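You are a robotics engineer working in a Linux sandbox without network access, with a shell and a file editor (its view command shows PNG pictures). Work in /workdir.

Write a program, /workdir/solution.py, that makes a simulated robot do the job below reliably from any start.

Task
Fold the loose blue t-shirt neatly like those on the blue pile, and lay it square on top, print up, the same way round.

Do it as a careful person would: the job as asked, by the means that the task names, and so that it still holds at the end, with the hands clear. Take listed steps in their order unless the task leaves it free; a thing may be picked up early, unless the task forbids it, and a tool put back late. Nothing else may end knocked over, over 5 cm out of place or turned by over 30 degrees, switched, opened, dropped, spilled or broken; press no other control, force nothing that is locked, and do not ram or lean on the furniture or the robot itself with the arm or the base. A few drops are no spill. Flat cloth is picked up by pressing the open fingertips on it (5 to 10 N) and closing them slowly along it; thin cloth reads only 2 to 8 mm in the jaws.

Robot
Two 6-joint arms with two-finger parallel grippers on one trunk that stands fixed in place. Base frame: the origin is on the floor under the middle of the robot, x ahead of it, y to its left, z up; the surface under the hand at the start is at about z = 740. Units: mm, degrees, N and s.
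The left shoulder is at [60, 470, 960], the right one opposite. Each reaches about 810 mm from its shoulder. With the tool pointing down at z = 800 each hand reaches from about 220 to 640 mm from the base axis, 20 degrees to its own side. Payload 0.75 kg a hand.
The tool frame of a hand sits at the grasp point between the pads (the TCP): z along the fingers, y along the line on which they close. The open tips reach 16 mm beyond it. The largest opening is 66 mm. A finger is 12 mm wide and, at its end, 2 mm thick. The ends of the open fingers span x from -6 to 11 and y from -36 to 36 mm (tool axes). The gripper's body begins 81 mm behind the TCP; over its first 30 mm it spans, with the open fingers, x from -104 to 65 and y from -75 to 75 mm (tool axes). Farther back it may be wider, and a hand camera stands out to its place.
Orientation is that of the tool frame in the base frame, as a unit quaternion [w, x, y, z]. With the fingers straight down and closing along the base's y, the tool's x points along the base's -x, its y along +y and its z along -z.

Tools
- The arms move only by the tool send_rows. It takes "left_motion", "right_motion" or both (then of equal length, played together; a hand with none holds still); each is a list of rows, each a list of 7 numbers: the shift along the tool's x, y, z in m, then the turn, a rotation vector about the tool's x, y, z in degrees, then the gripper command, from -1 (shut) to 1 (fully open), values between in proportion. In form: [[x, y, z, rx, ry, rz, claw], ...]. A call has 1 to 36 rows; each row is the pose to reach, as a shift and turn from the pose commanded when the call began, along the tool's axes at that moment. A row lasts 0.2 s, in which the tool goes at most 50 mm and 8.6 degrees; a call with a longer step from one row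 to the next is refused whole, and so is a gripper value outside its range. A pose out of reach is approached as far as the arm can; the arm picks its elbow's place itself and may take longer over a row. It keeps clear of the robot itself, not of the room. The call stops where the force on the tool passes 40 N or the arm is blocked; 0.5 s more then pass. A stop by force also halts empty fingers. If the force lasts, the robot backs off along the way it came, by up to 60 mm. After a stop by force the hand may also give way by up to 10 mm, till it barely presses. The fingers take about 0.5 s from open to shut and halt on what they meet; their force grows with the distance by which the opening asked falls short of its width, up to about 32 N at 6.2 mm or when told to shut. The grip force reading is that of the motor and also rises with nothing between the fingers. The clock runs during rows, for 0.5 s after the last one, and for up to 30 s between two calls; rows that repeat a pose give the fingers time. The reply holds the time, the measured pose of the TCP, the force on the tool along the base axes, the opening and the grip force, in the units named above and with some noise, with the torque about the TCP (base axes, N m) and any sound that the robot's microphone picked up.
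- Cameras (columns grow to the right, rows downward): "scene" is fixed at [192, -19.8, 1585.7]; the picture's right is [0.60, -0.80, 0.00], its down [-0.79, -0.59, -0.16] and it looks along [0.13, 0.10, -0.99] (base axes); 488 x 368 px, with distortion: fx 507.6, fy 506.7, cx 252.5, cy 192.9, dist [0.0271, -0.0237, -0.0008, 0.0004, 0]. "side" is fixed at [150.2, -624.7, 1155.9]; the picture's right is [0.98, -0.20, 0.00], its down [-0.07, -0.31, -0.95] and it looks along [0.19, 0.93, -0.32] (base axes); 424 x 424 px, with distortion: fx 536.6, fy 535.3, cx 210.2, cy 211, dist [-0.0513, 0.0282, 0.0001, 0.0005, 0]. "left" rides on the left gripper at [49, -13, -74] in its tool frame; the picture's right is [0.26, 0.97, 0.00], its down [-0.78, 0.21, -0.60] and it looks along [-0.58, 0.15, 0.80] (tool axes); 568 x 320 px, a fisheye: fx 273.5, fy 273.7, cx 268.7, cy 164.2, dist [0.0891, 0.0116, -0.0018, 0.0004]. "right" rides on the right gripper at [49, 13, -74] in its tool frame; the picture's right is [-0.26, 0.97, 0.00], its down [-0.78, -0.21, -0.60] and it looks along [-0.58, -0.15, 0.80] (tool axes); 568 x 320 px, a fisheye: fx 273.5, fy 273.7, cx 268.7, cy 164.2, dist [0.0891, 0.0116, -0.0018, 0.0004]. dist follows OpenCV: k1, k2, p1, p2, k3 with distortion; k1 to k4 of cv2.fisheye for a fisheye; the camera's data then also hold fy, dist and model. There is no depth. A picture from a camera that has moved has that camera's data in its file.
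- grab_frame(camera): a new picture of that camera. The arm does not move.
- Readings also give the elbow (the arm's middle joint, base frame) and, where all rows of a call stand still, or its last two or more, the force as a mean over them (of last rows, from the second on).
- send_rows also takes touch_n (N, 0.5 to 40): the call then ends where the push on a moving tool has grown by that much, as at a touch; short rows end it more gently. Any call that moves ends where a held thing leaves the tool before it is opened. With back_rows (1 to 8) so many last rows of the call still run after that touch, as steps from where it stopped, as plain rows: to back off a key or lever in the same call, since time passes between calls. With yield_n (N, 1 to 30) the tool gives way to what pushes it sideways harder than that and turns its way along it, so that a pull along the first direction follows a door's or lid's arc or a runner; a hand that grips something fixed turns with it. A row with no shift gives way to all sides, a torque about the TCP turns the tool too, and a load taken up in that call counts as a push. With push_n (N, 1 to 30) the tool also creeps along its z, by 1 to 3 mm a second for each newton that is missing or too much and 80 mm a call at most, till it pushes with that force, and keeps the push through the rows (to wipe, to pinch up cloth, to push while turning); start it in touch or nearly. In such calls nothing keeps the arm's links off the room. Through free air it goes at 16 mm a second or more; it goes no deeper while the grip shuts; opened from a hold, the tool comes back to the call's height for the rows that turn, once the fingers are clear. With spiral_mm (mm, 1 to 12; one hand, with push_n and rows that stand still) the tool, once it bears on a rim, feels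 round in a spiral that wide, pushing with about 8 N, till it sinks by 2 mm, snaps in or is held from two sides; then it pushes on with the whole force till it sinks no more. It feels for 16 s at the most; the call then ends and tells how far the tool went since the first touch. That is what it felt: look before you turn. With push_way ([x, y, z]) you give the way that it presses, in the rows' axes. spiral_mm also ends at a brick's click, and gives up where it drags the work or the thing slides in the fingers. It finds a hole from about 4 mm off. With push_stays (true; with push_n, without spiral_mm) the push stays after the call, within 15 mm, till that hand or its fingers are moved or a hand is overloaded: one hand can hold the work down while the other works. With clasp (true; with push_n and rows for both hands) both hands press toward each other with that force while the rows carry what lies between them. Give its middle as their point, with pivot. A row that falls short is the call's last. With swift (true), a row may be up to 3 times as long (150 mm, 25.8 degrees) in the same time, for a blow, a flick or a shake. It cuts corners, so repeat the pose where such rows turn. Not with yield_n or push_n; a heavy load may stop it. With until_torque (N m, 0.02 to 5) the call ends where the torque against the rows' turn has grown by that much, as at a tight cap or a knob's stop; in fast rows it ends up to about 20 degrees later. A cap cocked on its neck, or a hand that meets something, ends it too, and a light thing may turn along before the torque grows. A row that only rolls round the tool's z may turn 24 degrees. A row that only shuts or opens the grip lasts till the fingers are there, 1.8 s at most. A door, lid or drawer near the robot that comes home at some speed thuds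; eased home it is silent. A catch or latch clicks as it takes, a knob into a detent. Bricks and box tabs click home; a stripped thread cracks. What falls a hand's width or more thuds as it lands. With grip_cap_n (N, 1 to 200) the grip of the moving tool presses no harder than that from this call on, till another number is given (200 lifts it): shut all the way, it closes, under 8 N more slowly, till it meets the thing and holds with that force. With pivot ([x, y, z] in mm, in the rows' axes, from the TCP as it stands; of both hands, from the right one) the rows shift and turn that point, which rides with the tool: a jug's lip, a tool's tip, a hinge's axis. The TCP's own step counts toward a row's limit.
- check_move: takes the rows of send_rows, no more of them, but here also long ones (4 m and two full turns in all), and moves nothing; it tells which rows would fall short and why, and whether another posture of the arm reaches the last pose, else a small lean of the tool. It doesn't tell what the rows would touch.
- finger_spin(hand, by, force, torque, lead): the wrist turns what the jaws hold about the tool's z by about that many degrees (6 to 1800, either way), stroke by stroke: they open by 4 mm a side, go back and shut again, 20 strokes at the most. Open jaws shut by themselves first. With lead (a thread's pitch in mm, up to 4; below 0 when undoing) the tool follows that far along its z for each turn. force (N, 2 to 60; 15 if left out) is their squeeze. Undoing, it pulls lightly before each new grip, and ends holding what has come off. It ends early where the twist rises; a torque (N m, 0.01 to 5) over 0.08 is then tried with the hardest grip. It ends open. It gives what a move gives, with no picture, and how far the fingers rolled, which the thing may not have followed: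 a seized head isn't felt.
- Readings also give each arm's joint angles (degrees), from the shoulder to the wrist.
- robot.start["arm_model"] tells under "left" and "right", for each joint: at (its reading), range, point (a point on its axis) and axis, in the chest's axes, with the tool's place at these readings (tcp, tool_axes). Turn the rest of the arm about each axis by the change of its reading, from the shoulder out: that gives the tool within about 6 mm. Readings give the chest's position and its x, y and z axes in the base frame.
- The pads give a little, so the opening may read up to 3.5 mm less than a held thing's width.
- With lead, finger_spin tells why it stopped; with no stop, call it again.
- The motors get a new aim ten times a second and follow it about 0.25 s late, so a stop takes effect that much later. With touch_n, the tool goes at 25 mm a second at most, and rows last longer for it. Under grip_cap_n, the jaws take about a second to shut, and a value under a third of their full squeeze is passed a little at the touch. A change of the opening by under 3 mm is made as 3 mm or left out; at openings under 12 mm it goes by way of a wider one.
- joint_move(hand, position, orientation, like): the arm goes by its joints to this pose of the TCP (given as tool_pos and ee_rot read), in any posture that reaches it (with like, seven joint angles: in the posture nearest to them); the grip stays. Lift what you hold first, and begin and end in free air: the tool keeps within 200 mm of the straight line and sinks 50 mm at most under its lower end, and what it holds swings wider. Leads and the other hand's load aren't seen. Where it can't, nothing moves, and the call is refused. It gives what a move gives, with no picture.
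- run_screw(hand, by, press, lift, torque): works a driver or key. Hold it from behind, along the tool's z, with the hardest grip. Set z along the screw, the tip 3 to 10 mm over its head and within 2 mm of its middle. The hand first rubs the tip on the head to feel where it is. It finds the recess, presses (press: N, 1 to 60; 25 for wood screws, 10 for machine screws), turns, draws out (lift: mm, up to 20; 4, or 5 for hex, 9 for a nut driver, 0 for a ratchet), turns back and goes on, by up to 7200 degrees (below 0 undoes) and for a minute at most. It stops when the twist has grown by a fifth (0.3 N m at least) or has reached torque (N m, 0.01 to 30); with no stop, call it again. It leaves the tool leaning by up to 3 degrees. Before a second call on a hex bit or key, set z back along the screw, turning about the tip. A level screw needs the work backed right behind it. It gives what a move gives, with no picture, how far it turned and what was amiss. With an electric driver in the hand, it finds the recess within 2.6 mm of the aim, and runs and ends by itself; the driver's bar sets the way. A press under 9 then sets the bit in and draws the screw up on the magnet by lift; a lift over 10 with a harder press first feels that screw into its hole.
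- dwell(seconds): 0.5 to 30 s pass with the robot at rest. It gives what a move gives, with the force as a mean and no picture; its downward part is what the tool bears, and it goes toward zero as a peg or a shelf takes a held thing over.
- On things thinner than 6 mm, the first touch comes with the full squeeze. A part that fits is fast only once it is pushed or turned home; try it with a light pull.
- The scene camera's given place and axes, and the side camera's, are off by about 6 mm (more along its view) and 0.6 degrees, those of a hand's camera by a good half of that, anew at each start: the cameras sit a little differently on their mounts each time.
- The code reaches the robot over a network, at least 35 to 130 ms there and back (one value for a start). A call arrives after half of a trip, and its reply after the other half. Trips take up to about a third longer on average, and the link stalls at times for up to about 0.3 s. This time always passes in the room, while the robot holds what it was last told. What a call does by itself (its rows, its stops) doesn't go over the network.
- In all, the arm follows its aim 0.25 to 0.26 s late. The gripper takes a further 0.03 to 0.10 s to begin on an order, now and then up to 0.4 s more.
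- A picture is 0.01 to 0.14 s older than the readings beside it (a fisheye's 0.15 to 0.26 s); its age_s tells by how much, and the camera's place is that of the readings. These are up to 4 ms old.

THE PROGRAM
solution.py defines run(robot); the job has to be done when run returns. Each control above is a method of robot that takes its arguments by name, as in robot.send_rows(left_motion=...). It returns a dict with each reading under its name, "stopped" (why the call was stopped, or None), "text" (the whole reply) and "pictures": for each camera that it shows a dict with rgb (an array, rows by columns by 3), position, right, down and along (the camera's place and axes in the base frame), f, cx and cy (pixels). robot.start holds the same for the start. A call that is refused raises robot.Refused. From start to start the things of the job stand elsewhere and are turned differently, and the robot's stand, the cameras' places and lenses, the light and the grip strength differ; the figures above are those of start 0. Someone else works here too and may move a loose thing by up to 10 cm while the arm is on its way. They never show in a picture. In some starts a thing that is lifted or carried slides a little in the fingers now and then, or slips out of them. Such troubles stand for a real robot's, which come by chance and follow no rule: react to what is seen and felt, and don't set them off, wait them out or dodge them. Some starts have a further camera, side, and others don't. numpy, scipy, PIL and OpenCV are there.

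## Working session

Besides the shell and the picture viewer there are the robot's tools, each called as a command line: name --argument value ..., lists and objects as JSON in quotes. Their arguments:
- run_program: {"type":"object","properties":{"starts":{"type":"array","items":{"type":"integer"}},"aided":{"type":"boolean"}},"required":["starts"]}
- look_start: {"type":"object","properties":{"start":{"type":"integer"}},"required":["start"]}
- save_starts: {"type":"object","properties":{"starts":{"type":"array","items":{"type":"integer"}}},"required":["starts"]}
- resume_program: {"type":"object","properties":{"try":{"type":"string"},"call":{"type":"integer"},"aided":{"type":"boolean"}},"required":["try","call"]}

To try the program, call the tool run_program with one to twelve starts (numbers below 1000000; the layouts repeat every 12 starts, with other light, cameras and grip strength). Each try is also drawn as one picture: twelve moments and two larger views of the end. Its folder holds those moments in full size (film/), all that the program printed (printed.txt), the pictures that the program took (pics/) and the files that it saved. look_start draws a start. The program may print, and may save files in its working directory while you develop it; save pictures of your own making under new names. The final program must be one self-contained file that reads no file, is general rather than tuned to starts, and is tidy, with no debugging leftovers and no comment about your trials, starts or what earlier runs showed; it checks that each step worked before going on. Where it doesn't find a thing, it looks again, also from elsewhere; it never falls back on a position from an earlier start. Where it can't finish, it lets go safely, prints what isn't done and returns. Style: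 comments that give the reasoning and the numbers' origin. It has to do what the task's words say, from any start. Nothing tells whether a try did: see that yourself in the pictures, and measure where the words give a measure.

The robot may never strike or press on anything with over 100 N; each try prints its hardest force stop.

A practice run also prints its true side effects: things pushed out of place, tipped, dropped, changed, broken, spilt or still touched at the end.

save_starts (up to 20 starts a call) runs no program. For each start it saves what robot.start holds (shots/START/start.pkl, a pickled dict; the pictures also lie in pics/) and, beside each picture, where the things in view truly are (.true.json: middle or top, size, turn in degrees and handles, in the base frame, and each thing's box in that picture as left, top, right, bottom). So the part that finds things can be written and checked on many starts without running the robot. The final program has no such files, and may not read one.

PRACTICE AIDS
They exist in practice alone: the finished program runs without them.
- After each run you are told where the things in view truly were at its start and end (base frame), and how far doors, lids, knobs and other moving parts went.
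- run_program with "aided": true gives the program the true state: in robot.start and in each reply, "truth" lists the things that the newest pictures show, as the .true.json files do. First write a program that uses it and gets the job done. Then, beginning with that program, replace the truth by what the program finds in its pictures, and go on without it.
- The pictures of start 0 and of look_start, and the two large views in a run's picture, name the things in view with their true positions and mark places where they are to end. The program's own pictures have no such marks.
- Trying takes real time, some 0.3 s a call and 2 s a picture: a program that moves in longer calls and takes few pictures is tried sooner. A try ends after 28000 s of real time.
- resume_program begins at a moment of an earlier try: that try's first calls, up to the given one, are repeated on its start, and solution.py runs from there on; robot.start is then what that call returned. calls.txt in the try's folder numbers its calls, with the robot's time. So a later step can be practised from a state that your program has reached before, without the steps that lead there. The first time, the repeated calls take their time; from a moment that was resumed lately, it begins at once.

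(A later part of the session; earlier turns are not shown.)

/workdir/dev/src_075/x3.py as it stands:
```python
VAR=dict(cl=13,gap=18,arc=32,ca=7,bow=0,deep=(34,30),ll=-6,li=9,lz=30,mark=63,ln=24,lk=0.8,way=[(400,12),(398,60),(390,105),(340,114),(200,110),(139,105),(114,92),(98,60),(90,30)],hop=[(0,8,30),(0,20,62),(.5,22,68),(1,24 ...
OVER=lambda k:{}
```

```bash
cd /workdir && sed -n 800,1160p solution.py
```

```text
        pinch(arms, [corner], within=9)
        arms.play({corner.hand: [pose(corner.hand, corner.frame(*corner.got, CLOTH + corner.rise + 10), corner.rot)]})
        drag(arms, corner.hand, pull, goal.heading - frame.heading)
        let_go(arms, [corner.hand], 36)
        arms.park([corner.hand])
        frame, rim = find_strip(arms, goal)
    return frame, rim


def upper_half(arms, frame):
    """The frame of the fold, and how far each held corner has still to go toward the hem."""
    picture = arms.picture('scene')
    # The round fold stands out most 15 mm up. The rainbow before it has colours like the table's.
    l, ends = edge_beyond(picture, frame, (150, 320), np.arange(-75, 76), TABLE + 15, last=True)
    l, ends = l[ends > ends.max(initial=0) - 25], ends[ends > ends.max(initial=0) - 25]
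    ends = line_through(l, ends, (40, -40), np.full(2, np.median(ends) if len(l) else 240))
    fold = frame.moved(ends.mean(), 0, 180)
    # The hem gets hidden, so the rainbow tells the upper half's length.
    mark = rainbow(picture, fold, TABLE + 28, [0]).origin[0]
    # At 63 mm from the fold, the shoulders just cover the hem. The fold rolls half as far as the corners go.
    return fold, np.clip(2 * (63 - mark + ends - ends.mean()), 0, 70)


def misalignment(arms, frame, rim, corners):
    """How far each held corner lies to the left of its place over the lower half's edge, by that hand's camera."""
    aside = []
    for s in corners:
        side, tip = SIDE[s.hand], frame.local(arms.tip(s.hand))
        _, edge = edge_beyond(arms.picture(s.hand), frame.moved(0, 0, 90 * side), (45, 150),
                              -side * (tip[0] + np.arange(-35, 20)), TABLE + 5)
        # The corner belongs as far inside that edge as it was taken, and 9 mm more, which the jaws have gathered.
        inside = side_at(rim, side, 385) - side * s.got[1] + 9
        aside.append(tip[1] - LEAD - side * (np.median(edge) - inside) if len(edge) > 5 else np.nan)
    # Where the upper half hides one edge, the other tells the part of the error that both hands share.
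    seen = np.abs(aside) < 22
    return np.where(seen, aside, 0.6 * np.sum(aside, where=seen)).clip(-12, 12)


def take_corners(arms, frame):
    """Pinches both shoulder corners. If that fails they may lie farther out than they look, and are drawn nearer."""
    for margin in (4, 18, 30):
        frame, rim = draw_back(arms, frame, margin)
        # Along each corner's diagonal, and deep enough to take the folded-in shoulder too.
        corners = [Spot(hand_on(side), rim, frame, rim[np.argmax(rim @ unit(45 * side)[:2])], -45 * side, 44, 32,
                        z=TABLE + 7) for side in (1, -1)]
        try:
            # The thick corner curls up round a pressing finger, which blurs the look taken in touch.
            pinch(arms, corners, within=13, thinnest=1.8)
            return frame, rim, corners
        except Trouble:
            arms.clear()
    raise Trouble('the shoulder corners could not be taken')


def carry_corner(frame, corner):
    """The poses in which a hand carries its shoulder corner over toward the hem."""
    side, path = SIDE[corner.hand], []
    lengths = np.r_[0, np.cumsum(np.linalg.norm(np.diff(HALF_FOLD, axis=0), axis=1))]
    begin, end = HALF_FOLD[[0, -1], 0]
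    taken = corner.frame(*corner.got, corner.rise)
    # Each corner lands 6 mm farther in than it was, and flies 6 more inside, so that the shoulders stay slack.
    landing = frame(begin + end - corner.got[0], corner.got[1] + LEAD - 6 * side)
    for length in np.linspace(0, lengths[-1], 24):
        a, up = (np.interp(length, lengths, column) for column in HALF_FOLD.T)
        u = (begin - a) / (begin - end)
        tip = (1 - u) * taken + u * landing + [0, -6 * side * np.sin(u * np.pi), CLOTH + up]
        # Each hand turns as its corner does, and lands leaning inward, which keeps the two apart.
        k = min(u / 0.8, 1)
        tilt = tilt_of(corner.rot) * (1 - k) + 34 * k + 8 * np.sin(k * np.pi)
        path.append(pose(corner.hand, tip, posture(frame.heading + corner.azimuth * (1 - k) - 128 * side * k, tilt)))
    return path


def fold_in_half(arms, frame):
    """Lays the collar end over the hem, by both shoulder corners, which brings the print up."""
    frame, rim, corners = take_corners(arms, frame)
    unmoved(arms, STRIP, frame, 32, TABLE + 8)
    arms.play({corner.hand: carry_corner(frame, corner) for corner in corners})

    # The strip slides as its end is lifted, so the corners land short and then go on by sight.
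    aside = misalignment(arms, frame, rim, corners)
    for tries in range(3):
        fold, ahead = upper_half(arms, frame)
        if tries == 2 or (tries and ahead.max() < 14):
            break
        arms.play({h: [pose(h, *arms.nudge(h, np.array([give - u * by, -u * off, up]) @ frame.axes))
                       for u, give, up in HOP] for h, by, off in zip(HANDS, ahead, aside)})
        aside = np.zeros(2)
    let_go(arms, HANDS, 34, away={h: 22 * unit(frame.heading + 135 * SIDE[h]) for h in HANDS})
    # Up and outward first, so that the hands pass neither over the shirt nor by each other as they turn back.
    arms.play({h: [pose(h, frame(120, SIDE[h] * 170, CLOTH + 170), posture(frame.heading - 110 * SIDE[h], 36), 34)]
               for h in HANDS})
    arms.park()
    return fold


# ------------------------------------------------------------------ laying

# The frame of a folded shirt has its origin in the middle of the fold and heads for the collar.
FOLDED = mirrored([(0, 94.5), (205, 94.5), (217, 68), (229, 53), (218, 25), (215, 0)])
# The shirts on the pile have rounder corners, and their rims stand out most 8 mm under their tops.
PILE = mirrored([(0, 60), (4, 78), (14, 84), (25, 86), (196, 91), (208, 68), (219, 52), (209, 25), (206, 0)])
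PILE_TOP = TABLE + 62       # three shirts of 21 mm
PILE_RIM = PILE_TOP - 8
# Lifted by its side, the shirt's open corner droops, and the pile's wall would tuck it under. So the
# shirt is towed on this much too far out, where that corner hangs past the pile, and drawn back after.
OVERHANG = 52
LAST_DRAW = 34      # so much of that is kept for a second pull, which corrects the first
BALANCE = 102       # from the fold to abreast of the middle of the weight
# The towing tips' height over the pile's top, by their place across it. They rise just before its wall at -95,
# and so high that the hand bears most of the shirt: dragged over that edge, it would draw the pile's top one along.
CLIMB = [(-150, -37), (-130, 10), (-110, 45), (-85, 75), (-55, 105), (-25, 118)]
# From there they sink on an arc round the shirt's trailing side, to a shirt's thickness up; by the way still to go.
SETTLE = [(-70, 118), (-42, 92), (-18, 58), (0, 18)]


def find_packet(arms, frame):
    """The frame and the rim of the folded shirt, which lies about in this frame, and the picture of it."""
    frame, picture = find(arms, FOLDED, frame, SHIFTED, 32, TABLE + 14)
    rim = silhouette(picture, FOLDED, frame, TABLE + 14)
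    fold = near_end(rim)
    return frame.moved(fold, 0), rim - (fold, 0), picture


def find_mark(arms, frame):
    """Checks that the shirt lies folded with its print up. Gives its frame, and the rainbow's place in that."""
    frame, _, picture = find_packet(arms, frame)
    return frame, rainbow(picture, frame, TABLE + 28).origin[:2]


def find_pile(arms):
    """The frame of the pile's top shirt, to within the few centimetres that a hand's camera is off."""
    # The scene camera seldom sees the pile. These views cover the left hand's reach beside the shirt.
    for place in ((380, 460), (380, 660), (560, 460), (560, 660), (380, 280)):
        for _ in range(3):
            picture = look_down(arms, place)
            guess = Frame(place, 0).moved(-115, 0)
            frame, fit = match(picture, PILE, guess, (115, 0), 260, 180, range(-90, 90, 6), 6, PILE_RIM)
            if fit < 0.6 or np.linalg.norm(frame(115, 0)[:2] - place) < 45:
                break
            place = frame(115, 0)[:2]
        frame, fit = match(picture, PILE, frame, (115, 0), 170, 12, np.arange(-6, 6.1), 1.5, PILE_RIM)
        if fit > 0.8:
            # The rainbow stands 55 mm from the fold; the other way round it would lie beyond the middle.
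            if rainbow(picture, frame, PILE_TOP).origin[0] > 100 or abs(frame.heading) > 60:
                raise Trouble('the pile does not head away from the robot, as it must for the left hand')
            return frame
    raise Trouble('the pile was not found')


def gauge_pile(arms, frame):
    """A view from above the bare pile, and the pile's frame in it.

    The camera is a few degrees off, but alike each time in that view. So the shirt is later measured against this.
    """
    for _ in range(3):
        view = frame.moved(135, 12)     # the pile and the shirt's overhang then show between the fingers
        picture = look_down(arms, view.origin, view.heading)
        frame = locate(picture, PILE, frame, SHIFTED, z=PILE_RIM)
        if np.linalg.norm(frame(135, 12) - view.origin) < 18:
            break
    for _ in range(2):
        rim = silhouette(picture, PILE, frame, PILE_RIM)
        frame = centred(frame, rim, (45, 165)).moved(near_end(rim), 0)
    return view, frame


def survey_pile(arms, frame):
    """The pile's frame as the left hand reads it in the posture in which it lays the shirt down."""
    far = Spot('left', PILE, frame, (196, 91), 0, 66, 43, PILE_TOP, PILE_RIM)
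    shoulder = sight(arms, far, (120, 70, 30))
    near = Spot('left', PILE, far.frame, (40, 86.5), 0, 66, 43, PILE_TOP, PILE_RIM, straight=True)
    heading = bearing(shoulder - sight(arms, near, (30,))) - bearing(far.edge - near.edge)
    arms.play({'left': near.above([90])})
    return Frame(shoulder, heading).moved(*-far.edge)


def turn_round(arms, frame, pile):
    """Tows the shirt by the middle of its fold to the pile's right, and swings it round there.

    It follows like a trailer whose axle lies 165 mm behind the hand. So the way is planned for that
    axle: a swing to face the goal, a straight run, and a swing to the pile's heading.
    """
    arms.park(['left'])
    frame, rim, _ = find_packet(arms, frame)
    grip = Spot('left', rim, frame, (0, 0), -270, 44, 27, z=TABLE + 12, thick=30, roll=4, straight=True)
    pinch(arms, [grip], within=7)
    unmoved(arms, FOLDED, frame, 36, TABLE + 14)
    # 315 mm from the pile's axis, the swinging hand clears it. From 410 to 560 mm out it is off the plate, in reach.
    drawbar, beside = 165, -315
    start, goal = grip.frame(drawbar + grip.got[0], grip.got[1]), pile(drawbar + OVERHANG, beside)
    goal[0] = np.clip(goal[0], 410, 560)
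    while pile.local(goal)[1] > beside:
        goal[1] -= 2
    # The shirt trails the hand's swing by 8 degrees. Headed farther to the right, its side would be out of reach.
    way, heading = bearing(goal - start), max(pile.heading, -8)
    axles = ([(start, t) for t in np.linspace(frame.heading - 180, way, 8)]
             + [(start + (goal - start) * u, way) for u in np.linspace(0, 1, 10)[1:]]
             + [(goal, t) for t in np.linspace(way, heading + 188, 22)[1:]])
    arms.play({'left': [pose('left', axle + drawbar * unit(t) + [0, 0, TABLE + 25], posture(t - 90), spare=35)
                        for axle, t in axles]})
    let_go(arms, ['left'], 40, away={'left': 22 * unit(heading + 188)})
    arms.play({'left': [pose('left', np.r_[goal[:2], TABLE + 190], posture(20), 66)]})
    arms.park(['left'])
    return Frame(goal, heading).moved(-drawbar, 0)


def take_side(arms, frame, rim):
    """Pinches both halves at the shirt's left side, abreast of the middle of its weight."""
    # A straight side does not tell the place along it, so the hand first sights the fold's corner.
    corner = Spot('left', rim, frame, (0, side_at(rim, 1, 30)), 0, 44, 26, z=TABLE + 18, thick=30, roll=4)
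    sight(arms, corner, (90, 50, 24))
    grip = Spot('left', rim, corner.frame, (BALANCE, side_at(rim, 1, BALANCE)), 0, 66, 56,
                z=TABLE + 12, thick=30, roll=4, straight=True)
    # One half alone reads about 4 mm in the jaws, and would be pulled off the other.
    pinch(arms, [grip], within=7, thinnest=5.5, give=10)
    unmoved(arms, FOLDED, frame, 36, TABLE + 14)
    return grip


def tow_onto(arms, frame, pile):
    """Tows the shirt by its side up onto the pile. Held so, it has its axle 130 mm behind the hand."""
    frame, rim, _ = find_packet(arms, frame)
    view, seen = gauge_pile(arms, pile)
    pile = survey_pile(arms, seen)
    grip = take_side(arms, frame, rim)
    drawbar, last = 130, grip.got[1] - 12       # the jaws have gathered this much cloth, which spreads again
    begun, arrive = grip.frame.heading + 90, pile.heading + 90
    start = grip.frame(*grip.got) - drawbar * unit(begun)
    end = pile(grip.got[0] + OVERHANG, last) - drawbar * unit(arrive)
    # The axle runs on a Bezier curve that does its turning early, on the table, and meets the pile square.
    u, span = np.linspace(0, 1, 200)[:, None], np.linalg.norm(end - start)
    axle = ((1 - u) ** 3 * start + 3 * u * (1 - u) ** 2 * (start + 0.2 * span * unit(begun))
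            + 3 * u ** 2 * (1 - u) * (end - 0.6 * span * unit(arrive)) + u ** 3 * end)
    travel = np.array([bearing(step) for step in np.gradient(axle, axis=0)])
    tips = axle + drawbar * np.array([unit(t) for t in travel])
    profile = np.array(CLIMB + [(last + l, up) for l, up in SETTLE])
    tips[:, 2] = PILE_TOP + np.interp(pile.local(tips)[:, 1], *profile.T)
    length = np.r_[0, np.cumsum(np.linalg.norm(np.diff(tips, axis=0), axis=1))]
    picks = np.searchsorted(length, np.linspace(0, length[-1] - 1e-6, 2 + int(length[-1] / 34)))
    arms.play({'left': [pose('left', tips[i], posture(travel[i] - 90 + grip.azimuth), spare=35) for i in picks]})
    let_go(arms, ['left'], 40, away={'left': 28 * unit(arrive)})
    return pile, view, seen


def on_pile(arms, view, seen, mark):
    """The shirt's frame in the axes of the pile, which was seen so in this view.

    Blue on blue its fold is hard to see, but its rainbow stands at mark on it, and its sides show against the table.
    """
    picture = look_down(arms, view.origin, view.heading)
    # Towing draws the upper half, and the rainbow with it, 4 mm toward the fold and 8 mm to the left.
    lies = rainbow(picture, seen, PILE_TOP + 28).moved(4 - mark[0], -8 - mark[1])
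    # A finger hides what lies beyond the pile's far end.
    stations = 45, np.clip(190 - lies.origin[0], 110, 165)
    for _ in range(2):
        rim = silhouette(picture, FOLDED, seen.moved(*lies.origin[:2], lies.heading), PILE_TOP + 10)
        lies = centred(lies, rim, stations)
    if abs(lies(BALANCE, 0)[1]) > 60:
        raise Trouble('the shirt did not get onto the pile')
    # The towed side lies higher, and so looks 4 mm wider than it is.
    return lies.moved(0, -2)


def misfit(lies):
    """How far the corners of a shirt with this frame, in the pile's axes, are from lying evenly on it."""
    corners = FOLDED[[0, 1, -2, -1]]
    return np.linalg.norm(lies(*corners.T)[:, :2] - corners, axis=1)


def best_draw(lies):
    """The place on the fold to take, and the pull, that leave the shirt squarest. Off the middle, a pull turns it."""
    def end(l, pull):
        return dragged(lies, (18, l), pull, 65, BALANCE)

    # Each pull is made as long as it takes to bring the fold to the pile's; near a corner the grip is less sure.
    plans = [(l, np.array([-lies.origin[0], aside, 0])) for l in range(-55, 41, 5) for aside in range(-30, 31, 6)]
    plans = [(l, pull - (end(l, pull).origin[0], 0, 0)) for l, pull in plans]
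    return min(plans, key=lambda plan: (misfit(end(*plan)) ** 2).mean() + (plan[0] / 8) ** 2)


def sight_end(arms, pile):
    """The pile's frame as the left hand reads it in the posture in which it draws, from the near left corner."""
    corner = Spot('left', PILE, pile, (4, 80), 90, 54, 0, PILE_TOP + 5, PILE_RIM, thick=27, roll=4)
    corner.at = np.array([0, 60.0])
    sight(arms, corner, (90, 50, 24))
    return corner.frame


def draw_fold(arms, pile, lies):
    """Draws the shirt by its fold toward the pile's."""
    l, pull = best_draw(lies)
    # How a pull turns the shirt is sure only to 4 degrees in 50 mm. So a long one stops early, and is aimed anew.
    if lies.origin[0] > LAST_DRAW + 8:
        pull *= 1 - LAST_DRAW / lies.origin[0]
    grip = Spot('left', PILE, pile, (0, 45), 90, 44, 0, PILE_TOP + 5, PILE_RIM, thick=27, roll=4, straight=True)
    # The jaws straddle the fold. The towed side lies thicker, which puts the middle of the drag 6 mm to the left.
    grip.at = lies(3, l + 6)[:2]
    # The outer finger is to stand 12 mm within the pile's round edge, on which it would snag.
    grip.at[0] += np.clip(12 + grip.opening / 2 - grip.at[0], 0, 9)
    pinch(arms, [grip], within=7)
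    # Shutting the jaws has drawn the fold 5 mm already.
    way = grip.got + np.linspace(0, pull[:2] + (5, 0), 6)
    arms.play({'left': [pose('left', grip.frame(a, l, grip.top + grip.rise + 14), grip.rot) for a, l in way]})
    let_go(arms, ['left'], 40, 55, away={'left': -22 * pile.axes[0]})


def draw_square(arms, pile, view, seen, mark):
    """Draws the shirt back until it lies square on the pile."""
    lies = persist(arms, on_pile, view, seen, mark)
    pile = persist(arms, sight_end, pile)
    for _ in range(4):
        if lies.origin[0] < 16:     # with less of the pile bare, the outer finger has nothing to stand on
            break
        try:
            draw_fold(arms, pile, lies)
        except Trouble:
            arms.clear()
        lies = persist(arms, on_pile, view, seen, mark)
    # Its edges are to lie within 25 mm of the pile's.
    if np.abs(lies(*FOLDED.T)[:, :2] - FOLDED).max() > 25:
        raise Trouble('the shirt does not lie square on the pile')


# ----------------------------------------------------------------- the job

def persist(arms, step, *known):
    """Each step begins by looking, and checks what it sees. So after trouble it can let go and begin again."""
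    for tries in range(3):
        try:
            return step(arms, *known)
        except Trouble:
            if tries == 2:
                raise
            arms.clear()


def run(robot):
    arms = Arms(robot)
    undone = 'folded and laid on the pile'
    try:
        arms.park()
        side, frame, lies = persist(arms, fold_first_side)
        frame = persist(arms, fold_second_side, side, frame, lies)
        frame = persist(arms, fold_in_half, frame)
        frame, mark = persist(arms, find_mark, frame)
        undone = 'laid on the pile'
        pile = persist(arms, find_pile)
        frame = persist(arms, turn_round, frame, pile)
        pile, view, seen = persist(arms, tow_onto, frame, pile)
        undone = 'laid square with the pile'
        draw_square(arms, pile, view, seen, mark)
    except (Trouble, robot.Refused) as trouble:
        print(f'The shirt is not {undone}: {trouble}')
    try:
        arms.clear()
    except (Trouble, robot.Refused) as trouble:
        print(f'The hands are not parked: {trouble}')
```

```bash
cd /workdir && ls && cat mk.py && cat e3.py && cat e4.py && cat t27.py && cat t26.py
```

```text
an2.py
an3.py
an4.py
an5.py
an6.py
an7.py
cks.txt
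cv.py
dev
e2.py
e3.py
e4.py
ed.py
ev.py
ex.sh
f1.py
geo.py
h2.py
h3.py
h4.py
hl.py
hv.py
k1.py
lg.sh
m.png
m087.png
m1.png
m2.png
mk.py
mm.py
mont.py
ms.py
nv.py
ov.py
pics
pv.py
rk.py
rs.py
runs
s2.sh
shots
sm.sh
solution.py
sq.py
src
start0
t1.py
t10.py
t11.py
t12.py
t13.py
t14.py
t15.py
t16.py
t17.py
t18.py
t19.py
t2.py
t20.py
t21.py
t22.py
t23.py
t24.py
t25.py
t26.py
t27.py
t3.py
t4.py
t5.py
t6.py
t7.py
t8.py
t9.py
tm.py
tr.py
tr.txt
tv.py
tv2.py
v1.py
v2.py
v3.py
v4.py
zv.py
import sys,pickle,glob,os
keys={tuple(pickle.load(open(f,'rb'))['left_tool_pos']):int(f.split('/')[1]) for f in glob.glob('shots/*/start.pkl')}
fs=sorted(glob.glob('src/[a-z]_*.py'))
src=''.join(open(f).read() for f in fs)
if sys.argv[1:]==['final']:
    src=''.join(l for l in src.splitlines(True) if '#DEV' not in l)
else:
    src+=open('src/dev.py').read()+f"KEYS={keys!r}\n"+'CKS=['+','.join(open(f).read() for q in open('cks.txt').read().split() for f in sorted(glob.glob(f'runs/{q}*/ck_*.txt')))+']\n'+''.join(open('src/'+a+'.py').read()+'\n' for a in sys.argv[1:])
import re
src=re.sub(r'\n+# -----',r'\n\n\n# -----',src)
open('solution.py','w').write(src);compile(src,'s','exec')
# unaided runs: bare pile view and last top view, rectified about the pile as the program's own gauge finds it; outline of the pile's nominal size drawn in
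import glob,cv2,numpy as np,sys
from geo import *
exec(open('solution.py').read())
ims=[]
for r in sorted(glob.glob(f'runs/{sys.argv[1]}*'),key=lambda r:int(r.split('start')[1])):
    ps=[p for p in map(loadpic,sorted(glob.glob(r+'/pics/*left.png'))[1:]) if p['position'][2]>1060 and p['along'][2]<-.9]
    last=ps[-1];same=[p for p in ps if np.linalg.norm(np.array(p['position'])-last['position'])<8 and np.dot(p['right'],last['right'])>.999]
    t=[l.split() for l in open('tr.txt') if l.startswith(r[5:9]+r.split('start')[1]+' ')][0];F=Frame(np.array(t[9:11],float),float(t[11])+90).moved(-114.5,0)
    for bare in same[:-1][::-1][::-1]:
        try:G=locate(bare,PILE,F,60,z=PILE_RIM)
        except Trouble:continue
        for _ in range(2):
            rim=silhouette(bare,PILE,G,PILE_RIM);G=centred(G,rim,(45,165)).moved(near_end(rim),0)
        break
    rim=silhouette(last,FOLDED,G,PILE_TOP+10);v=rim[rim[:,0]<215]
    print(r[5:],'near',near_end(rim).round(),'left',[round(side_at(rim,1,a,15)) for a in (30,100,170)],v[:,1].max().round(),'right',[round(side_at(rim,-1,a,15)) for a in (30,100,170)],-v[:,1].min().round(),'width',np.ptp(v[:,1]).round())
    im=np.ascontiguousarray(plan_view(last,np.ascontiguousarray(last['rgb'][:,:,::-1]),G.moved(115,0),PILE_TOP+10,160,1)[0][::-1,::-1])
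    P=np.array([(160-l,160-(a-115)) for a,l in PILE]).round().astype('i4');cv2.polylines(im,[P],True,(0,255,255),1)
    cv2.putText(im,r.split('start')[1],(3,14),0,0.45,(0,255,255),1);ims.append(im)
c=4
while len(ims)%c:ims.append(ims[0]*0)
cv2.imwrite('m.png',np.vstack([np.hstack(ims[i:i+c]) for i in range(0,len(ims),c)]))
import glob,cv2,numpy as np,sys
from geo import *
exec(open('solution.py').read())
rows=[]
for r in sys.argv[1:]:
    fs=sorted(glob.glob(f'runs/{r}/pics/*.png'))
    k=[i for i,f in enumerate(fs) if f.endswith('right.png')][-1]
    sc=[f for f in fs[k:] if 'scene' in f][:3]
    rows.append(np.hstack([cv2.imread(fs[k-1]),cv2.imread(fs[k])]))
    s=[]
    for f in sc:
        p=loadpic(f);s.append(np.ascontiguousarray(plan_view(p,np.ascontiguousarray(p['rgb'][:,:,::-1]),Frame((320,-20),0),755,188,1)[0][::-1,::-1]))
    s=np.hstack(s);rows.append(np.pad(s,((0,0),(0,1136-s.shape[1]),(0,0))))
cv2.imwrite('m.png',np.vstack(rows))
import glob,numpy as np,re,sys,ast
np.set_printoptions(suppress=True,linewidth=200)
num=lambda s:[float(x) for x in re.findall(r'-?\d+\.?\d*',s)]
R=[]
for r in sorted(sum((glob.glob('runs/%s*'%q) for q in sys.argv[1].split(',')),[])):
    L=open(r+'/log.txt').read()
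    if 'TRUTH end' not in L:continue
    a,b=L.split('\nfirst ',1)
    l1=[num(x)[:2] for x in re.findall(r'  lies (.*)',a)];l2=[num(x)[:4] for x in re.findall(r'  lies (.*)',b)]
    first=num(b.split('\n')[0]);w=num(re.findall(r'\nstrip .* w (\[.*\])',L)[0])
    W=[]
    for tag in('half','end'):
        T=ast.literal_eval(re.findall(r'TRUTH %s (.*)'%tag,L)[-1]);c=np.array(T['corners'],float);n=np.array(T['neck'],float)
        c=c[np.argsort(np.linalg.norm(c[:,:2]-n[:2],axis=1))];W+=[np.linalg.norm((c[2]-c[3])[:2]),np.linalg.norm((c[0]-c[1])[:2])]
    R.append((w[2],r[5:].ljust(12),len(l1),np.int_(l1[-1]),np.int_(first),len(l2),np.int_(l2[-1]),np.int_(w),np.int_(np.round(W))))
for x in sorted(R,key=lambda x:x[0]):print(*x[1:])
import glob,numpy as np,re,sys,ast
exec(open('src/a_base.py').read())
np.set_printoptions(suppress=True,linewidth=200)
num=lambda s:[float(x) for x in re.findall(r'-?\d+\.?\d*',s)]
E=[];D=[]
def state(t,F):
    T=ast.literal_eval(t);c=F.local(np.array(T['corners'],float));h=F.local(np.array(T['own_corners'],float)[:2]);n=F.local(np.array(T['neck'],float))
    c=c[np.argsort(c[:,0])];return c[:2].mean(0),c[2:].mean(0),h.mean(0),n
for r in sorted(sum((glob.glob('runs/%s*'%q) for q in sys.argv[1].split(',')),[])):
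    L=open(r+'/log.txt').read()
    if 'TRUTH end' not in L:continue
    x,y,h=map(float,re.findall(r'PILE end \[(\S+), (\S+), \S+ (\S+)',L)[-1]);F=Frame((x,y),h).moved(-114.5,0)
    near,far,hem,neck=state(re.findall(r'TRUTH over (.*)',L)[-1],F)
    got=num(re.findall(r'\ngot (.*)',L)[-1]);laid=num(re.findall(r'\nlaid t \S+ (.*)',L)[-1]);sv=num(re.findall(r'\nsurvey (.*)',L)[-1])
    P=num(re.findall(r'\nP (.*)',L)[-1])
    row=[near[1],far[1],got[1],*Frame((0,0),h).local(np.array(laid[3:5])),laid[-1],*(F.local(np.array(sv[:2]))-(110,0)),sv[3]-h,P[-1]-h,x,y,h]
    E.append(row);print(r[5:].ljust(12),np.round(row,1))
    parts=L.split('\ndraw ')
    for i in range(1,len(parts)):
        b=state(re.findall(r'TRUTH \w+ (.*)',parts[i-1])[-1],F);a=state(re.findall(r'TRUTH \w+ (.*)',parts[i])[0],F)
        s=re.findall(r'\ndrawn t \S+ (.*)',parts[i])
        if s:
            d=num(parts[i].split('\n')[0]);sh=num(re.findall(r'\nshut t \S+ (.*)',parts[i])[-1]);dn=num(re.findall(r'\ndown t \S+ (.*)',parts[i])[-1])
            D.append((r[5:],i,d[0],d[1],d[2],num(s[-1])[-1],dn[-2],sh[-2],*(a[2]-b[2]),*(a[3]-b[3])))
E=np.array(E);print('near far | got lag(a,l) w | survey err a l h | W-h | x y h');print(E.mean(0).round(1));print(E.std(0).round(1));print(np.corrcoef(E.T)[:2].round(2))
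print('draw: l pull w Fdown Fshut hem move, neck move')
for d in sorted(D,key=lambda d:d[5]):print(d[0].ljust(13),np.round(d[1:],1))
exec(open('src/d_fold.py').read().split('def drag(')[0].split('def hand_on')[1].join(['def hand_on','']))
print('second draws: l, pull, planned far l, true far l')
X=[]
for d in D:
    f=dragged(Frame((0,0),0),(18,d[2]),np.array([d[3],d[4],0]),65,102);X.append((d[1],d[2],d[3],d[4],f(205,0)[1],(d[9]+d[11])/2))
X=np.array(X)
for k in (1,2):
    Y=X[X[:,0]==k]
    if k==2:print(Y[np.argsort(Y[:,4])].round())
    A=np.c_[np.ones(len(Y)),Y[:,4]];c=np.linalg.lstsq(A,Y[:,5],rcond=None)[0];print(k,c.round(2),(Y[:,5]-A@c).std().round(1))
    A=np.c_[np.ones(len(Y)),Y[:,1]*Y[:,2]/-30,Y[:,3]];c=np.linalg.lstsq(A,Y[:,5],rcond=None)[0];print(k,c.round(2),(Y[:,5]-A@c).std().round(1),np.linalg.lstsq(A,Y[:,4],rcond=None)[0].round(2))
```

```bash
cd /workdir && grep -n "#DEV" src/*.py | cut -c1-220; cat runs/088_start138/log.txt | cut -c1-260 | head -120
```

```text
src/a_base.py:160:        dev_picture(reply)  #DEV
src/a_base.py:196:        if self.last['stopped']: log('STOPPED', self.last['stopped'], self.last['text'].replace('\n', ' ; ')[:900])  #DEV
src/a_base.py:198:        if short: log('SHORT', [l for l in self.last['text'].split('\n') if 'out of reach' in l], {h: (p[-1][0].round(), tilt_of(p[-1][1]).round()) for h, p in rows.items()})  #DEV
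src/a_base.py:223:                log('REBASE', h, self.lag(h).round(), np.degrees((self.rot(h) * self.goal[h][1].inv()).magnitude()))  #DEV
src/b_see.py:108:    log('locate', frame.origin[:2].round(), round(frame.heading, 1), round(fit, 2))  #DEV
src/b_see.py:154:    log('rainbow', round(best[0], 2), best[1] and (best[1].origin[:2].round(), best[1].heading))  #DEV
src/c_grip.py:58:        log('  look', self.hand, shift[:2].round(), round(frame.heading - self.frame.heading), round(fit, 2), 'lag', arms.lag(self.hand).round(), 'tilt', tilt_of(self.rot).round(), 'az', self.azimuth, 'r
src/c_grip.py:88:        log('   press', [(h[0], round(float(softness(h, arms.tip(h))), 2), round(arms.tip(h)[2], 1), round(arms.lag(h)[2], 1), arms.press(h)) for h in hands])  #DEV
src/c_grip.py:124:        show(arms, 'down', [s.hand for s in spots])  #DEV
src/c_grip.py:131:            log('  miss', s.hand, miss.round())  #DEV
src/c_grip.py:160:            log('STOP in shut')  #DEV
src/c_grip.py:165:        show(arms, 'shut', [s.hand for s in spots])  #DEV
src/c_grip.py:170:        log('MISS', [s.hand for s in spots])  #DEV
src/c_grip.py:184:    log('unmoved', (now(*middle) - frame(*middle))[:2].round(), round(fit, 2))  #DEV
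src/d_fold.py:66:        log('pull', pull.round())  #DEV
src/d_fold.py:70:        truth('pulled')  #DEV
src/d_fold.py:84:        show(arms, 'end', [hand])  #DEV
src/d_fold.py:87:        truth('hold%d' % centre)  #DEV
src/d_fold.py:91:        log('  lies', lies.round(), 'wish', np.round(widths), 'pull', pull.round(), [(int(-side * a[i]), int(width[i])) for i in range(0, len(a), 50)])  #DEV
src/d_fold.py:123:    log('first', first.round())  #DEV
src/d_fold.py:124:    truth('first')  #DEV
src/d_fold.py:136:    log('strip', frame.origin[:2].round(), round(frame.heading, 1), 'len', rim[:, 0].max().round(),  #DEV
src/d_fold.py:137:        'w', [round(side_at(rim, 1, a) + side_at(rim, -1, a)) for a in (35, 120, 220, 300, 380)], 'off', round(off_station(frame, 0), 1))  #DEV
src/d_fold.py:155:    truth('second')  #DEV
src/d_fold.py:167:        log('pull', side, pull.round(), 'to', goal.origin.round(), round(goal.heading))  #DEV
src/d_fold.py:176:    truth('drawn')  #DEV
src/d_fold.py:183:    truth('land')  #DEV
src/d_fold.py:191:    log('  fold', ends.round(1), len(l), 'hem', round(mark))  #DEV
src/d_fold.py:206:    log('  aside', np.round(aside))  #DEV
src/d_fold.py:219:        log('corners', [s.edge.round() for s in corners])  #DEV
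src/d_fold.py:225:            log('TROUBLE', __import__('sys').exc_info()[1])  #DEV
src/d_fold.py:258:        show(arms, 'land')  #DEV
src/e_lay.py:28:    log('packet', frame.moved(fold, 0).origin[:2].round(), frame.heading, np.ptp(rim, axis=0).round())  #DEV
src/e_lay.py:35:    truth('half')  #DEV
src/e_lay.py:47:            log('pile?', place, frame(115, 0)[:2].round(), frame.heading, round(fit, 2))  #DEV
src/e_lay.py:52:        log('pile', frame(115, 0)[:2].round(), frame.heading, round(fit, 2))  #DEV
src/e_lay.py:53:        truth('pile')  #DEV
src/e_lay.py:71:        log('gauge', view.local(frame(135, 12)).round(), round(frame.heading - view.heading, 1))  #DEV
src/e_lay.py:77:    log('seen', freeze(frame))  #DEV
src/e_lay.py:78:    truth('bare')  #DEV
src/e_lay.py:89:    log('survey', Frame(shoulder, heading)(-86, -91).round(), round(heading, 1))  #DEV
src/e_lay.py:117:    show(arms, 'turned', ['left'])  #DEV
src/e_lay.py:134:    log('got', grip.got.round(), (grip.frame.origin - frame.origin).round())  #DEV
src/e_lay.py:141:    truth('round')  #DEV
src/e_lay.py:144:    log('P', pile.origin, pile.heading, 'W', frame.origin, frame.heading)  #DEV
src/e_lay.py:146:    return tow_held(arms, grip, pile, view, seen)  #DEV
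src/e_lay.py:147:def tow_held(arms, grip, pile, view, seen):  #DEV
src/e_lay.py:148:    check('held', arms, grip, pile, view, seen, MARK[0])  #DEV
src/e_lay.py:163:    if PROBE: picks = probe_tow(arms, pile, grip, tips, travel, picks)  #DEV
src/e_lay.py:165:    show(arms, 'laid', ['left'])  #DEV
src/e_lay.py:178:    log('  print', lies.origin[:2].round(), round(lies.heading))  #DEV
src/e_lay.py:221:    log('draw', l, pull.round(), 'plan', (lambda f: (f.origin[:2].round(), round(f.heading, 1)))(dragged(lies, (18, l), pull, 65, BALANCE)))  #DEV
src/e_lay.py:231:    show(arms, 'drawn', ['left'])  #DEV
src/e_lay.py:238:    truth('over')  #DEV
src/e_lay.py:239:    log('over lies', lies.origin[:2].round(), round(lies.heading, 1))  #DEV
src/e_lay.py:247:            log('TROUBLE', __import__('sys').exc_info()[1])  #DEV
src/e_lay.py:250:        log('lies', lies.origin[:2].round(), round(lies.heading, 1), misfit(lies).round())  #DEV
src/e_lay.py:251:        truth('laid')  #DEV
src/e_lay.py:252:    truth('end')  #DEV
src/f_run.py:11:            trouble = __import__('sys').exc_info()[1]  #DEV
src/f_run.py:12:            log('TROUBLE', step.__name__, trouble)  #DEV
src/f_run.py:19:    robot = count(robot)  #DEV
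src/f_run.py:28:        MARK[0] = mark  #DEV
src/f_run.py:32:        check('tow', arms, frame, pile, mark)  #DEV
src/f_run.py:35:        check('square', arms, pile, view, seen, mark)  #DEV
locate [210. -71.] 1.0 0.99
  look right [-2. -6.] -6 1.0 lag [3. 4. 6.] tilt 0.0 az -28.0 rise 0
   press [('r', 0.87, np.float64(743.7), np.float64(5.9), 3.6)]
   press [('r', 0.87, np.float64(741.2), np.float64(9.5), 11.5)]
down t 8.3 | r [ 525. -309.  732.] e[ 3.  3. 10.] F[-8. -2. 12.] w33.6
  look right [ 2. -2.] -6 1.0 lag [ 3.  3. 10.] tilt 0.0 az -28.0 rise -3
  miss right [5. 0.]
shut t 10.7 | r [ 525. -309.  732.] e[ 5.  7. 10.] F[ 2.  1. 11.] w2.4
unmoved [ 0. -4.] 0.98
end t 15.9 | r [534. -53. 759.] e[ 1. -0.  4.] F[-16. -14.   3.] w2.0
locate [212. -75.] 0.5 0.99
MARK hold0 3
TRUTH hold0 {'corners': [[216, -178, 759], [634, -170, 744], [562, 176, 742], [214, 95, 742]], 'top_z': 776, 'own_corners': [[214, -167, 747], [214, 95, 742], [562, 176, 742], [560, -46, 771]], 'neck': [644, -78, 742]}
  lies [103.  91.] wish [90 83] pull [ 3. 19.] [(20, 103), (70, 101), (120, 100), (170, 97), (220, 96), (270, 95)]
end t 17.8 | r [536. -34. 759.] e[ 2. -1.  2.] F[-5. -4.  3.] w2.0
locate [212. -75.] 0.5 0.99
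MARK hold0 4
TRUTH hold0 {'corners': [[216, -162, 752], [633, -167, 748], [562, 176, 742], [214, 95, 742]], 'top_z': 774, 'own_corners': [[219, -155, 753], [214, 95, 742], [562, 176, 742], [565, -28, 770]], 'neck': [644, -78, 742]}
  lies [87. 84.] wish [90 83] pull [-1.  1.] [(20, 85), (70, 86), (120, 86), (170, 85), (220, 84), (270, 84)]
locate [210. -86.] 0.5 0.98
locate [212. -83.] 0.5 0.99
first [90. 90. 93.]
MARK first 5
TRUTH first {'corners': [[216, -166, 748], [633, -168, 747], [562, 176, 742], [214, 95, 742]], 'top_z': 767, 'own_corners': [[219, -158, 749], [214, 95, 742], [562, 176, 742], [555, -20, 762]], 'neck': [644, -78, 742]}
  look left [2. 5.] 4 0.99 lag [ 1. -5.  4.] tilt 0.0 az 28.0 rise 0
   press [('l', 1.1, np.float64(743.6), np.float64(7.3), 7.1)]
   press [('l', 1.1, np.float64(743.1), np.float64(12.2), 12.6)]
down t 29.7 | l [527. 163. 731.] e[ 3. -5. 12.] F[-12.   8.  13.] w33.6
  look left [6. 1.] 2 0.99 lag [ 3. -5. 12.] tilt 0.0 az 28.0 rise -1
  miss left [5. 0.]
shut t 32.0 | l [527. 163. 731.] e[ 5. -9. 12.] F[ 9. -6. 12.] w2.4
unmoved [0. 0.] 0.99
pull [ 0. 72.  0.]
locate [231. -44.] 6.9 0.99
MARK pulled 7
TRUTH pulled {'corners': [[248, -128, 747], [664, -75, 746], [547, 255, 747], [215, 130, 742]], 'top_z': 767, 'own_corners': [[251, -119, 749], [215, 130, 742], [547, 255, 747], [565, 60, 761]], 'neck': [661, 16, 742]}
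end t 39.6 | l [562. -23. 765.] e[ 2. -1.  5.] F[ 3. -2.  4.] w2.0
locate [234. -50.] 8.9 0.99
MARK hold1 8
TRUTH hold1 {'corners': [[248, -127, 746], [665, -73, 746], [643, 107, 747], [228, 51, 755]], 'top_z': 779, 'own_corners': [[251, -119, 749], [237, 44, 748], [592, -17, 779], [569, 13, 753]], 'neck': [661, 18, 742]}
  lies [95. 79.] wish [90. 81.] pull [ 3. -3.] [(20, 93), (70, 92), (120, 91), (170, 88), (220, 86), (270, 86)]
locate [235. -39.] 6.9 0.98
strip [238. -41.] 7.5 len 434.0 w [186, 186, 184, 181, 185] off 31.5
MARK second 9
TRUTH second {'corners': [[248, -127, 746], [665, -73, 746], [644, 108, 745], [227, 56, 752]], 'top_z': 773, 'own_corners': [[251, -119, 748], [237, 45, 746], [582, -23, 769], [567, 20, 759]], 'neck': [661, 18, 742]}
pull -1 [-40.  -5.   0.] to [202. -44.   0.] 5
  look right [-1.  8.] -6 0.98 lag [ 4. -0.  4.] tilt 16.0 az 180.0 rise 0
   press [('r', 0.62, np.float64(744.2), np.float64(4.5), 6.7)]
   press [('r', 0.62, np.float64(743.7), np.float64(7.3), 9.0)]
   press [('r', 0.62, np.float64(743.3), np.float64(9.1), 13.6)]
down t 54.0 | r [ 279. -117.  734.] e[3. 2. 9.] F[-5. -7. 14.] w36.8
  look right [-1.  4.] -8 0.98 lag [3. 2. 9.] tilt 16.0 az 180.0 rise -1
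  miss right [1. 4.]
shut t 57.5 | r [ 279. -117.  735.] e[ 3.  7. 10.] F[-1. -0. 12.] w4.0
locate [206. -50.] 5.8 0.98
strip [209. -51.] 6.1 len 434.0 w [183, 186, 187, 181, 184] off 0.0
MARK drawn 10
TRUTH drawn {'corners': [[220, -138, 748], [634, -93, 748], [616, 87, 746], [197, 44, 750]], 'top_z': 773, 'own_corners': [[218, -127, 748], [206, 31, 746], [551, -44, 768], [537, 0, 759]], 'neck': [632, -4, 742]}
corners [array([416.,  87.]), array([414., -93.])]
  look left [ 8. -0.] 0 1.0 lag [ 0. -2.  3.] tilt 28.0 az -45.0 rise 0
  look right [3. 3.] 2 0.98 lag [-2.  3.  3.] tilt 30.0 az 45.0 rise 0
   press [('l', 1.1, np.float64(751.7), np.float64(15.4), 13.1), ('r', 1.1, np.float64(747.2), np.float64(10.9), 9.3)]
   press [('l', 1.1, np.float64(751.7), np.float64(15.4), 11.6), ('r', 1.1, np.float64(746.7), np.float64(14.2), 11.6)]
down t 73.0 | l [613.  75. 736.] e[ 3. -4. 15.] F[-12.   9.  12.] w44.0 | r [625. -94. 732.] e[ 2.  7. 14.] F[-12.  -7.  12.] w44.0
  look left [-9.  3.] 4 0.99 lag [ 3. -4. 15.] tilt 28.0 az -45.0 rise 8
  miss left [-11.   3.]
  look right [-5. -4.] 0 0.97 lag [ 2.  7. 14.] tilt 30.0 az 45.0 rise 3
  miss right [-6. -7.]
shut t 75.8 | l [613.  75. 736.] e[ 1. -9. 15.] F[-0. -2.  9.] w2.8 | r [625. -94. 732.] e[-0. 12. 15.] F[-4. -1.  9.] w3.2
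unmoved [12. -3.] 0.98
  aside [1. 0.]
land t 81.4 | l [270.  31. 774.] e[ 4. -3.  6.] F[ 2. -1.  4.] w2.4 | r [ 291. -111.  774.] e[4. 1. 7.] F[2. 1. 4.] w2.8
MARK land 12
TRUTH land {'corners': [[241, -140, 749], [447, -123, 745], [438, 67, 755], [219, 43, 750]], 'top_z': 789, 'own_corners': [[241, -128, 747], [229, 30, 746], [343, -60, 744], [343, -9, 748]], 'neck': [258, -39, 756]}
rainbow 0.94 (array([39.,  8.]), 0.0)
  fold [240.6 235.6] 80 hem 39
land t 83.8 | l [218.  24. 774.] e[ 4. -4.  7.] F[ 2. -1.  4.] w2.4 | r [ 248. -115.  774.] e[4. 2. 4.] F[2. 0. 4.] w2.8
MARK land 13
TRUTH land {'corners': [[240, -141, 748], [423, -124, 747], [410, 66, 754], [217, 46, 745]], 'top_z': 786, 'own_corners': [[240, -128, 746], [227, 28, 745], [296, -63, 744], [292, -13, 749]], 'neck': [214, -46, 744]}
rainbow 1.17 (array([64.,  4.]), 0.0)
  fold [214.  214.8] 151 hem 64
locate [426. -33.] 184.6 0.98
packet [422. -33.] 184.63300081959997 [226. 196.]
MARK half 14
TRUTH half {'corners': [[240, -143, 745], [424, -124, 747], [411, 66, 753], [208, 42, 770]], 'top_z': 780, 'own_corners': [[240, -128, 746], [228, 29, 745], [296, -63, 744], [292, -13, 749]], 'neck': [212, -46, 742]}
rainbow 1.15 (array([63.,  2.]), 1.0)
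pile? (380, 460) [410. 496.] 24.0 0.99
pile? [410. 496.] [410. 496.] 24.0 0.99
pile [410. 496.] 23.0 1.0
MARK pile 14
PILE pile [398.0, 495.0, 792.0] 20.0
TRUTH pile {'corners': [[240, -143, 745], [424, -124, 747], [411, 66, 753], [208, 42, 770]], 'top_z': 780, 'own_corners': [[240, -128, 746], [228, 29, 745], [296, -63, 744], [292, -13, 749]], 'neck': [212, -46, 742]}
rainbow 1.11 (array([56.,  3.]), -1.0)
locate [426. -32.] 186.1 0.98
packet [422. -32.] 186.13300081959997 [225. 196.]
  look left [-4. -0.] 0 0.98 lag [-2. -1.  6.] tilt 10.0 az -270.0 rise 0
   press [('l', 1.1, np.float64(747.5), np.float64(11.2), 9.4)]
   press [('l', 1.1, np.float64(747.4), np.float64(15.0), 10.9)]
down t 108.3 | l [414. -30. 732.] e[ 4. -5. 15.] F[-0.  1. 11.] w44.4
  miss left [-5.  2.]
shut t 110.4 | l [414. -30. 732.] e[ 1. -9. 16.] F[-11.  12.  12.] w3.6
unmoved [20. -2.] 0.94
turned t 120.5 | l [419. 131. 765.] e[-1. -0.  3.] F[-8.  9.  2.] w3.2
CHECK tow 81
locate [396. 121.] 29.5 0.96
packet [400. 124.] 29.5 [217. 200.]
MARK round 17
TRUTH round {'corners': [[439, 51, 753], [620, 149, 762], [516, 313, 745], [357, 208, 745]], 'top_z': 777, 'own_corners': [[521, 299, 746], [593, 160, 746], [496, 217, 744], [519, 172, 749]], 'neck': [579, 230, 743]}
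locate [309. 454.] 23.5 1.0
gauge [5. 2.] 0.5
seen ('F', [307.1437035330149, 454.21660721655525], 23.261268966901092)
MARK bare 17
PILE bare [398.0, 495.0, 792.0] 20.0
TRUTH bare {'corners': [[439, 51, 753], [620, 149, 762], [516, 313, 745], [357, 208, 745]], 'top_z': 777, 'own_corners': [[521, 299, 746], [593, 160, 746], [496, 217, 744], [519, 172, 749]], 'neck': [579, 230, 743]}
  look left [ 1. -4.] -2 0.99 lag [ 2. -3.  1.] tilt 0.0 az 0.0 rise 0
  look left [-3.  6.] 2 0.94 lag [ 1. -2. -3.] tilt 0.0 az 0.0 rise 0
survey [404. 496.   0.] 20.7
P [300.72891092 456.77266704   0.        ] 20.690841286914722 W [400.00657808 123.70469167   0.        ] 29.5
  look left [-3. -2.] 2 0.99 lag [ 2. -5.  6.] tilt 0.0 az 0.0 rise 0
  look left [-0.  1.] 2 1.0 lag [ 0. -4.  7.] tilt 0.0 az 0.0 rise 0
```

```bash
cd /workdir && cat src/dev.py | head -120; cat src/x3.py; cat geo.py | head -40; ls runs | cut -c1-3 | uniq -c | tail -22
```

```text
def log(*a):
    with open('log.txt','a') as f: print(*a,file=f)
def show(arms,tag,hs=HANDS):
    l=arms.last
    log(tag,'t',l['time_s'],*[f"| {h[0]} {arms.goal[h][0].round(0)} e{arms.lag(h).round(0)} F{np.round(l[h+'_contact_force'])} w{l[h+'_gripper_width']}" for h in hs])
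TRUTH={};N=[0]
def dev_picture(rep):
    N[0]+='scene' in rep['pictures']
    for t in rep.get('truth',[]):
        if t['name']=='blue t-shirt':TRUTH['shirt']=t
        elif t['centre'][2]>785:TRUTH['pile']=t
def truth(tag):
    log('MARK',tag,N[0])
    if 'pile' in TRUTH and tag in('bare','pile','pivot','over','laid','end','end2'):log('PILE',tag,TRUTH['pile']['centre'],TRUTH['pile']['yaw']+90)
    if 'shirt' in TRUTH:log('TRUTH',tag,{k:(np.round(v).astype(int).tolist()) for k,v in TRUTH['shirt'].items() if k in('corners','top_z','own_corners','neck')})
def which(robot):
    p=np.array(robot.start['left_tool_pos']);return KEYS[min(KEYS,key=lambda k:np.linalg.norm(p-k))]
MARK=[None]
def freeze(o):
    if isinstance(o,Frame):return ('F',o.origin[:2].tolist(),o.heading)
    if isinstance(o,Spot):return ('S',freeze(o.__dict__))
    if isinstance(o,Rot):return ('R',o.as_quat().tolist())
    if isinstance(o,np.ndarray):return ('A',o.tolist())
    if isinstance(o,dict):return ('D',{k:freeze(v) for k,v in o.items()})
    if isinstance(o,(list,tuple)):return ('L',[freeze(v) for v in o])
    return ('V',o.item() if isinstance(o,np.generic) else o)
def thaw(t):
    k,v=t[:2]
    if k=='F':return Frame(v,t[2])
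    if k=='S':s=Spot.__new__(Spot);s.__dict__.update(thaw(v));return s
    return {'R':lambda:Rot.from_quat(v),'A':lambda:np.array(v),'D':lambda:{a:thaw(b) for a,b in v.items()},'L':lambda:[thaw(b) for b in v],'V':lambda:v}[k]()
CALLS=[0]
def count(robot):
    class W:
        start=robot.start;Refused=robot.Refused
        def __getattr__(s,n):CALLS[0]+=1;return getattr(robot,n)
    return W()
def check(name,arms,*args):
    open('ck_%s.txt'%name,'w').write(repr(freeze([name,CALLS[0],arms.goal,arms.scene_error,args,TRUTH,arms.last['time_s'],arms.last['left_tool_pos']])));log('CHECK',name,CALLS[0])
PROBE=False
def probe_tow(arms,pile,grip,tips,travel,picks):
    k=[i for i in picks if pile.local(tips[i])[1]<-150];P=lambda i:pose('left',tips[i],posture(travel[i]-90+grip.azimuth),spare=35)
    arms.play({'left':[P(i) for i in k]})
    for i in picks[len(k):]:
        arms.play({'left':[P(i)]});rep=arms.robot.grab_frame(camera='side');dev_picture(rep)
        log('PROBE',pile.local(tips[i]).round(),round(tips[i][2]-PILE_TOP),[(t['centre'],t.get('yaw')) for t in rep['truth'] if t['name']!='blue t-shirt'][:1])
    return picks[-1:]
import numpy as np,cv2,pickle,json
def project(p,P):
    P=np.asarray(P,float);d=P-np.asarray(p['position'])
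    x=d@np.asarray(p['right']);y=d@np.asarray(p['down']);z=d@np.asarray(p['along'])
    k=np.asarray(p.get('dist',[0]*5),float)
    if p.get('model')=='fisheye':
        r=np.hypot(x,y)+1e-9;t=np.arctan2(r,z);t2=t*t
        td=t*(1+t2*(k[0]+t2*(k[1]+t2*(k[2]+t2*k[3]))));a,b=x/r*td,y/r*td;ok=t<1.35
    else:
        ok=z>1;z=np.where(ok,z,1);x=x/z;y=y/z;r2=x*x+y*y;ok&=r2<1.2
        s=1+r2*(k[0]+r2*(k[1]+r2*k[4]))
        a=x*s+2*k[2]*x*y+k[3]*(r2+2*x*x);b=y*s+k[2]*(r2+2*y*y)+2*k[3]*x*y
    return np.where(ok,p['cx']+p['f']*a,-1e4),np.where(ok,p['cy']+p.get('fy',p['f'])*b,-1e4)
def top(p,z=742,xr=(50,850),yr=(-500,750),s=1.0):
    xs=np.arange(xr[1],xr[0],-s);ys=np.arange(yr[1],yr[0],-s)
    Y,X=np.meshgrid(ys,xs);u,v=project(p,np.stack([X,Y,np.full_like(X,z)],-1))
    return cv2.remap(np.ascontiguousarray(p['rgb'][:,:,::-1]),u.astype('f4'),v.astype('f4'),cv2.INTER_CUBIC)
def grid(im,xr=(50,850),yr=(-500,750),s=1.0,step=100):
    for x in range(-1000,1000,step):
        if xr[0]<x<xr[1]:
            r=int((xr[1]-x)/s);im[r,::4]=255;cv2.putText(im,str(x),(0,r),0,0.4,(0,255,255),1)
    for y in range(-1000,1000,step):
        if yr[0]<y<yr[1]:
            c=int((yr[1]-y)/s);im[::4,c]=255;cv2.putText(im,str(y),(c,10),0,0.4,(0,255,255),1)
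    return im
def start(i): return pickle.load(open(f'/workdir/shots/{i}/start.pkl','rb'))
def loadpic(fn):
    p=json.load(open(fn[:-4]+'.json'));p['rgb']=cv2.imread(fn)[:,:,::-1];return p
      6 067
      6 068
      4 069
      1 070
      1 071
      5 072
      6 073
      6 074
      8 075
      6 076
     12 077
      6 078
      1 079
      1 080
      1 081
      1 082
      8 083
      8 084
      1 085
     12 086
     12 087
      2 088
```

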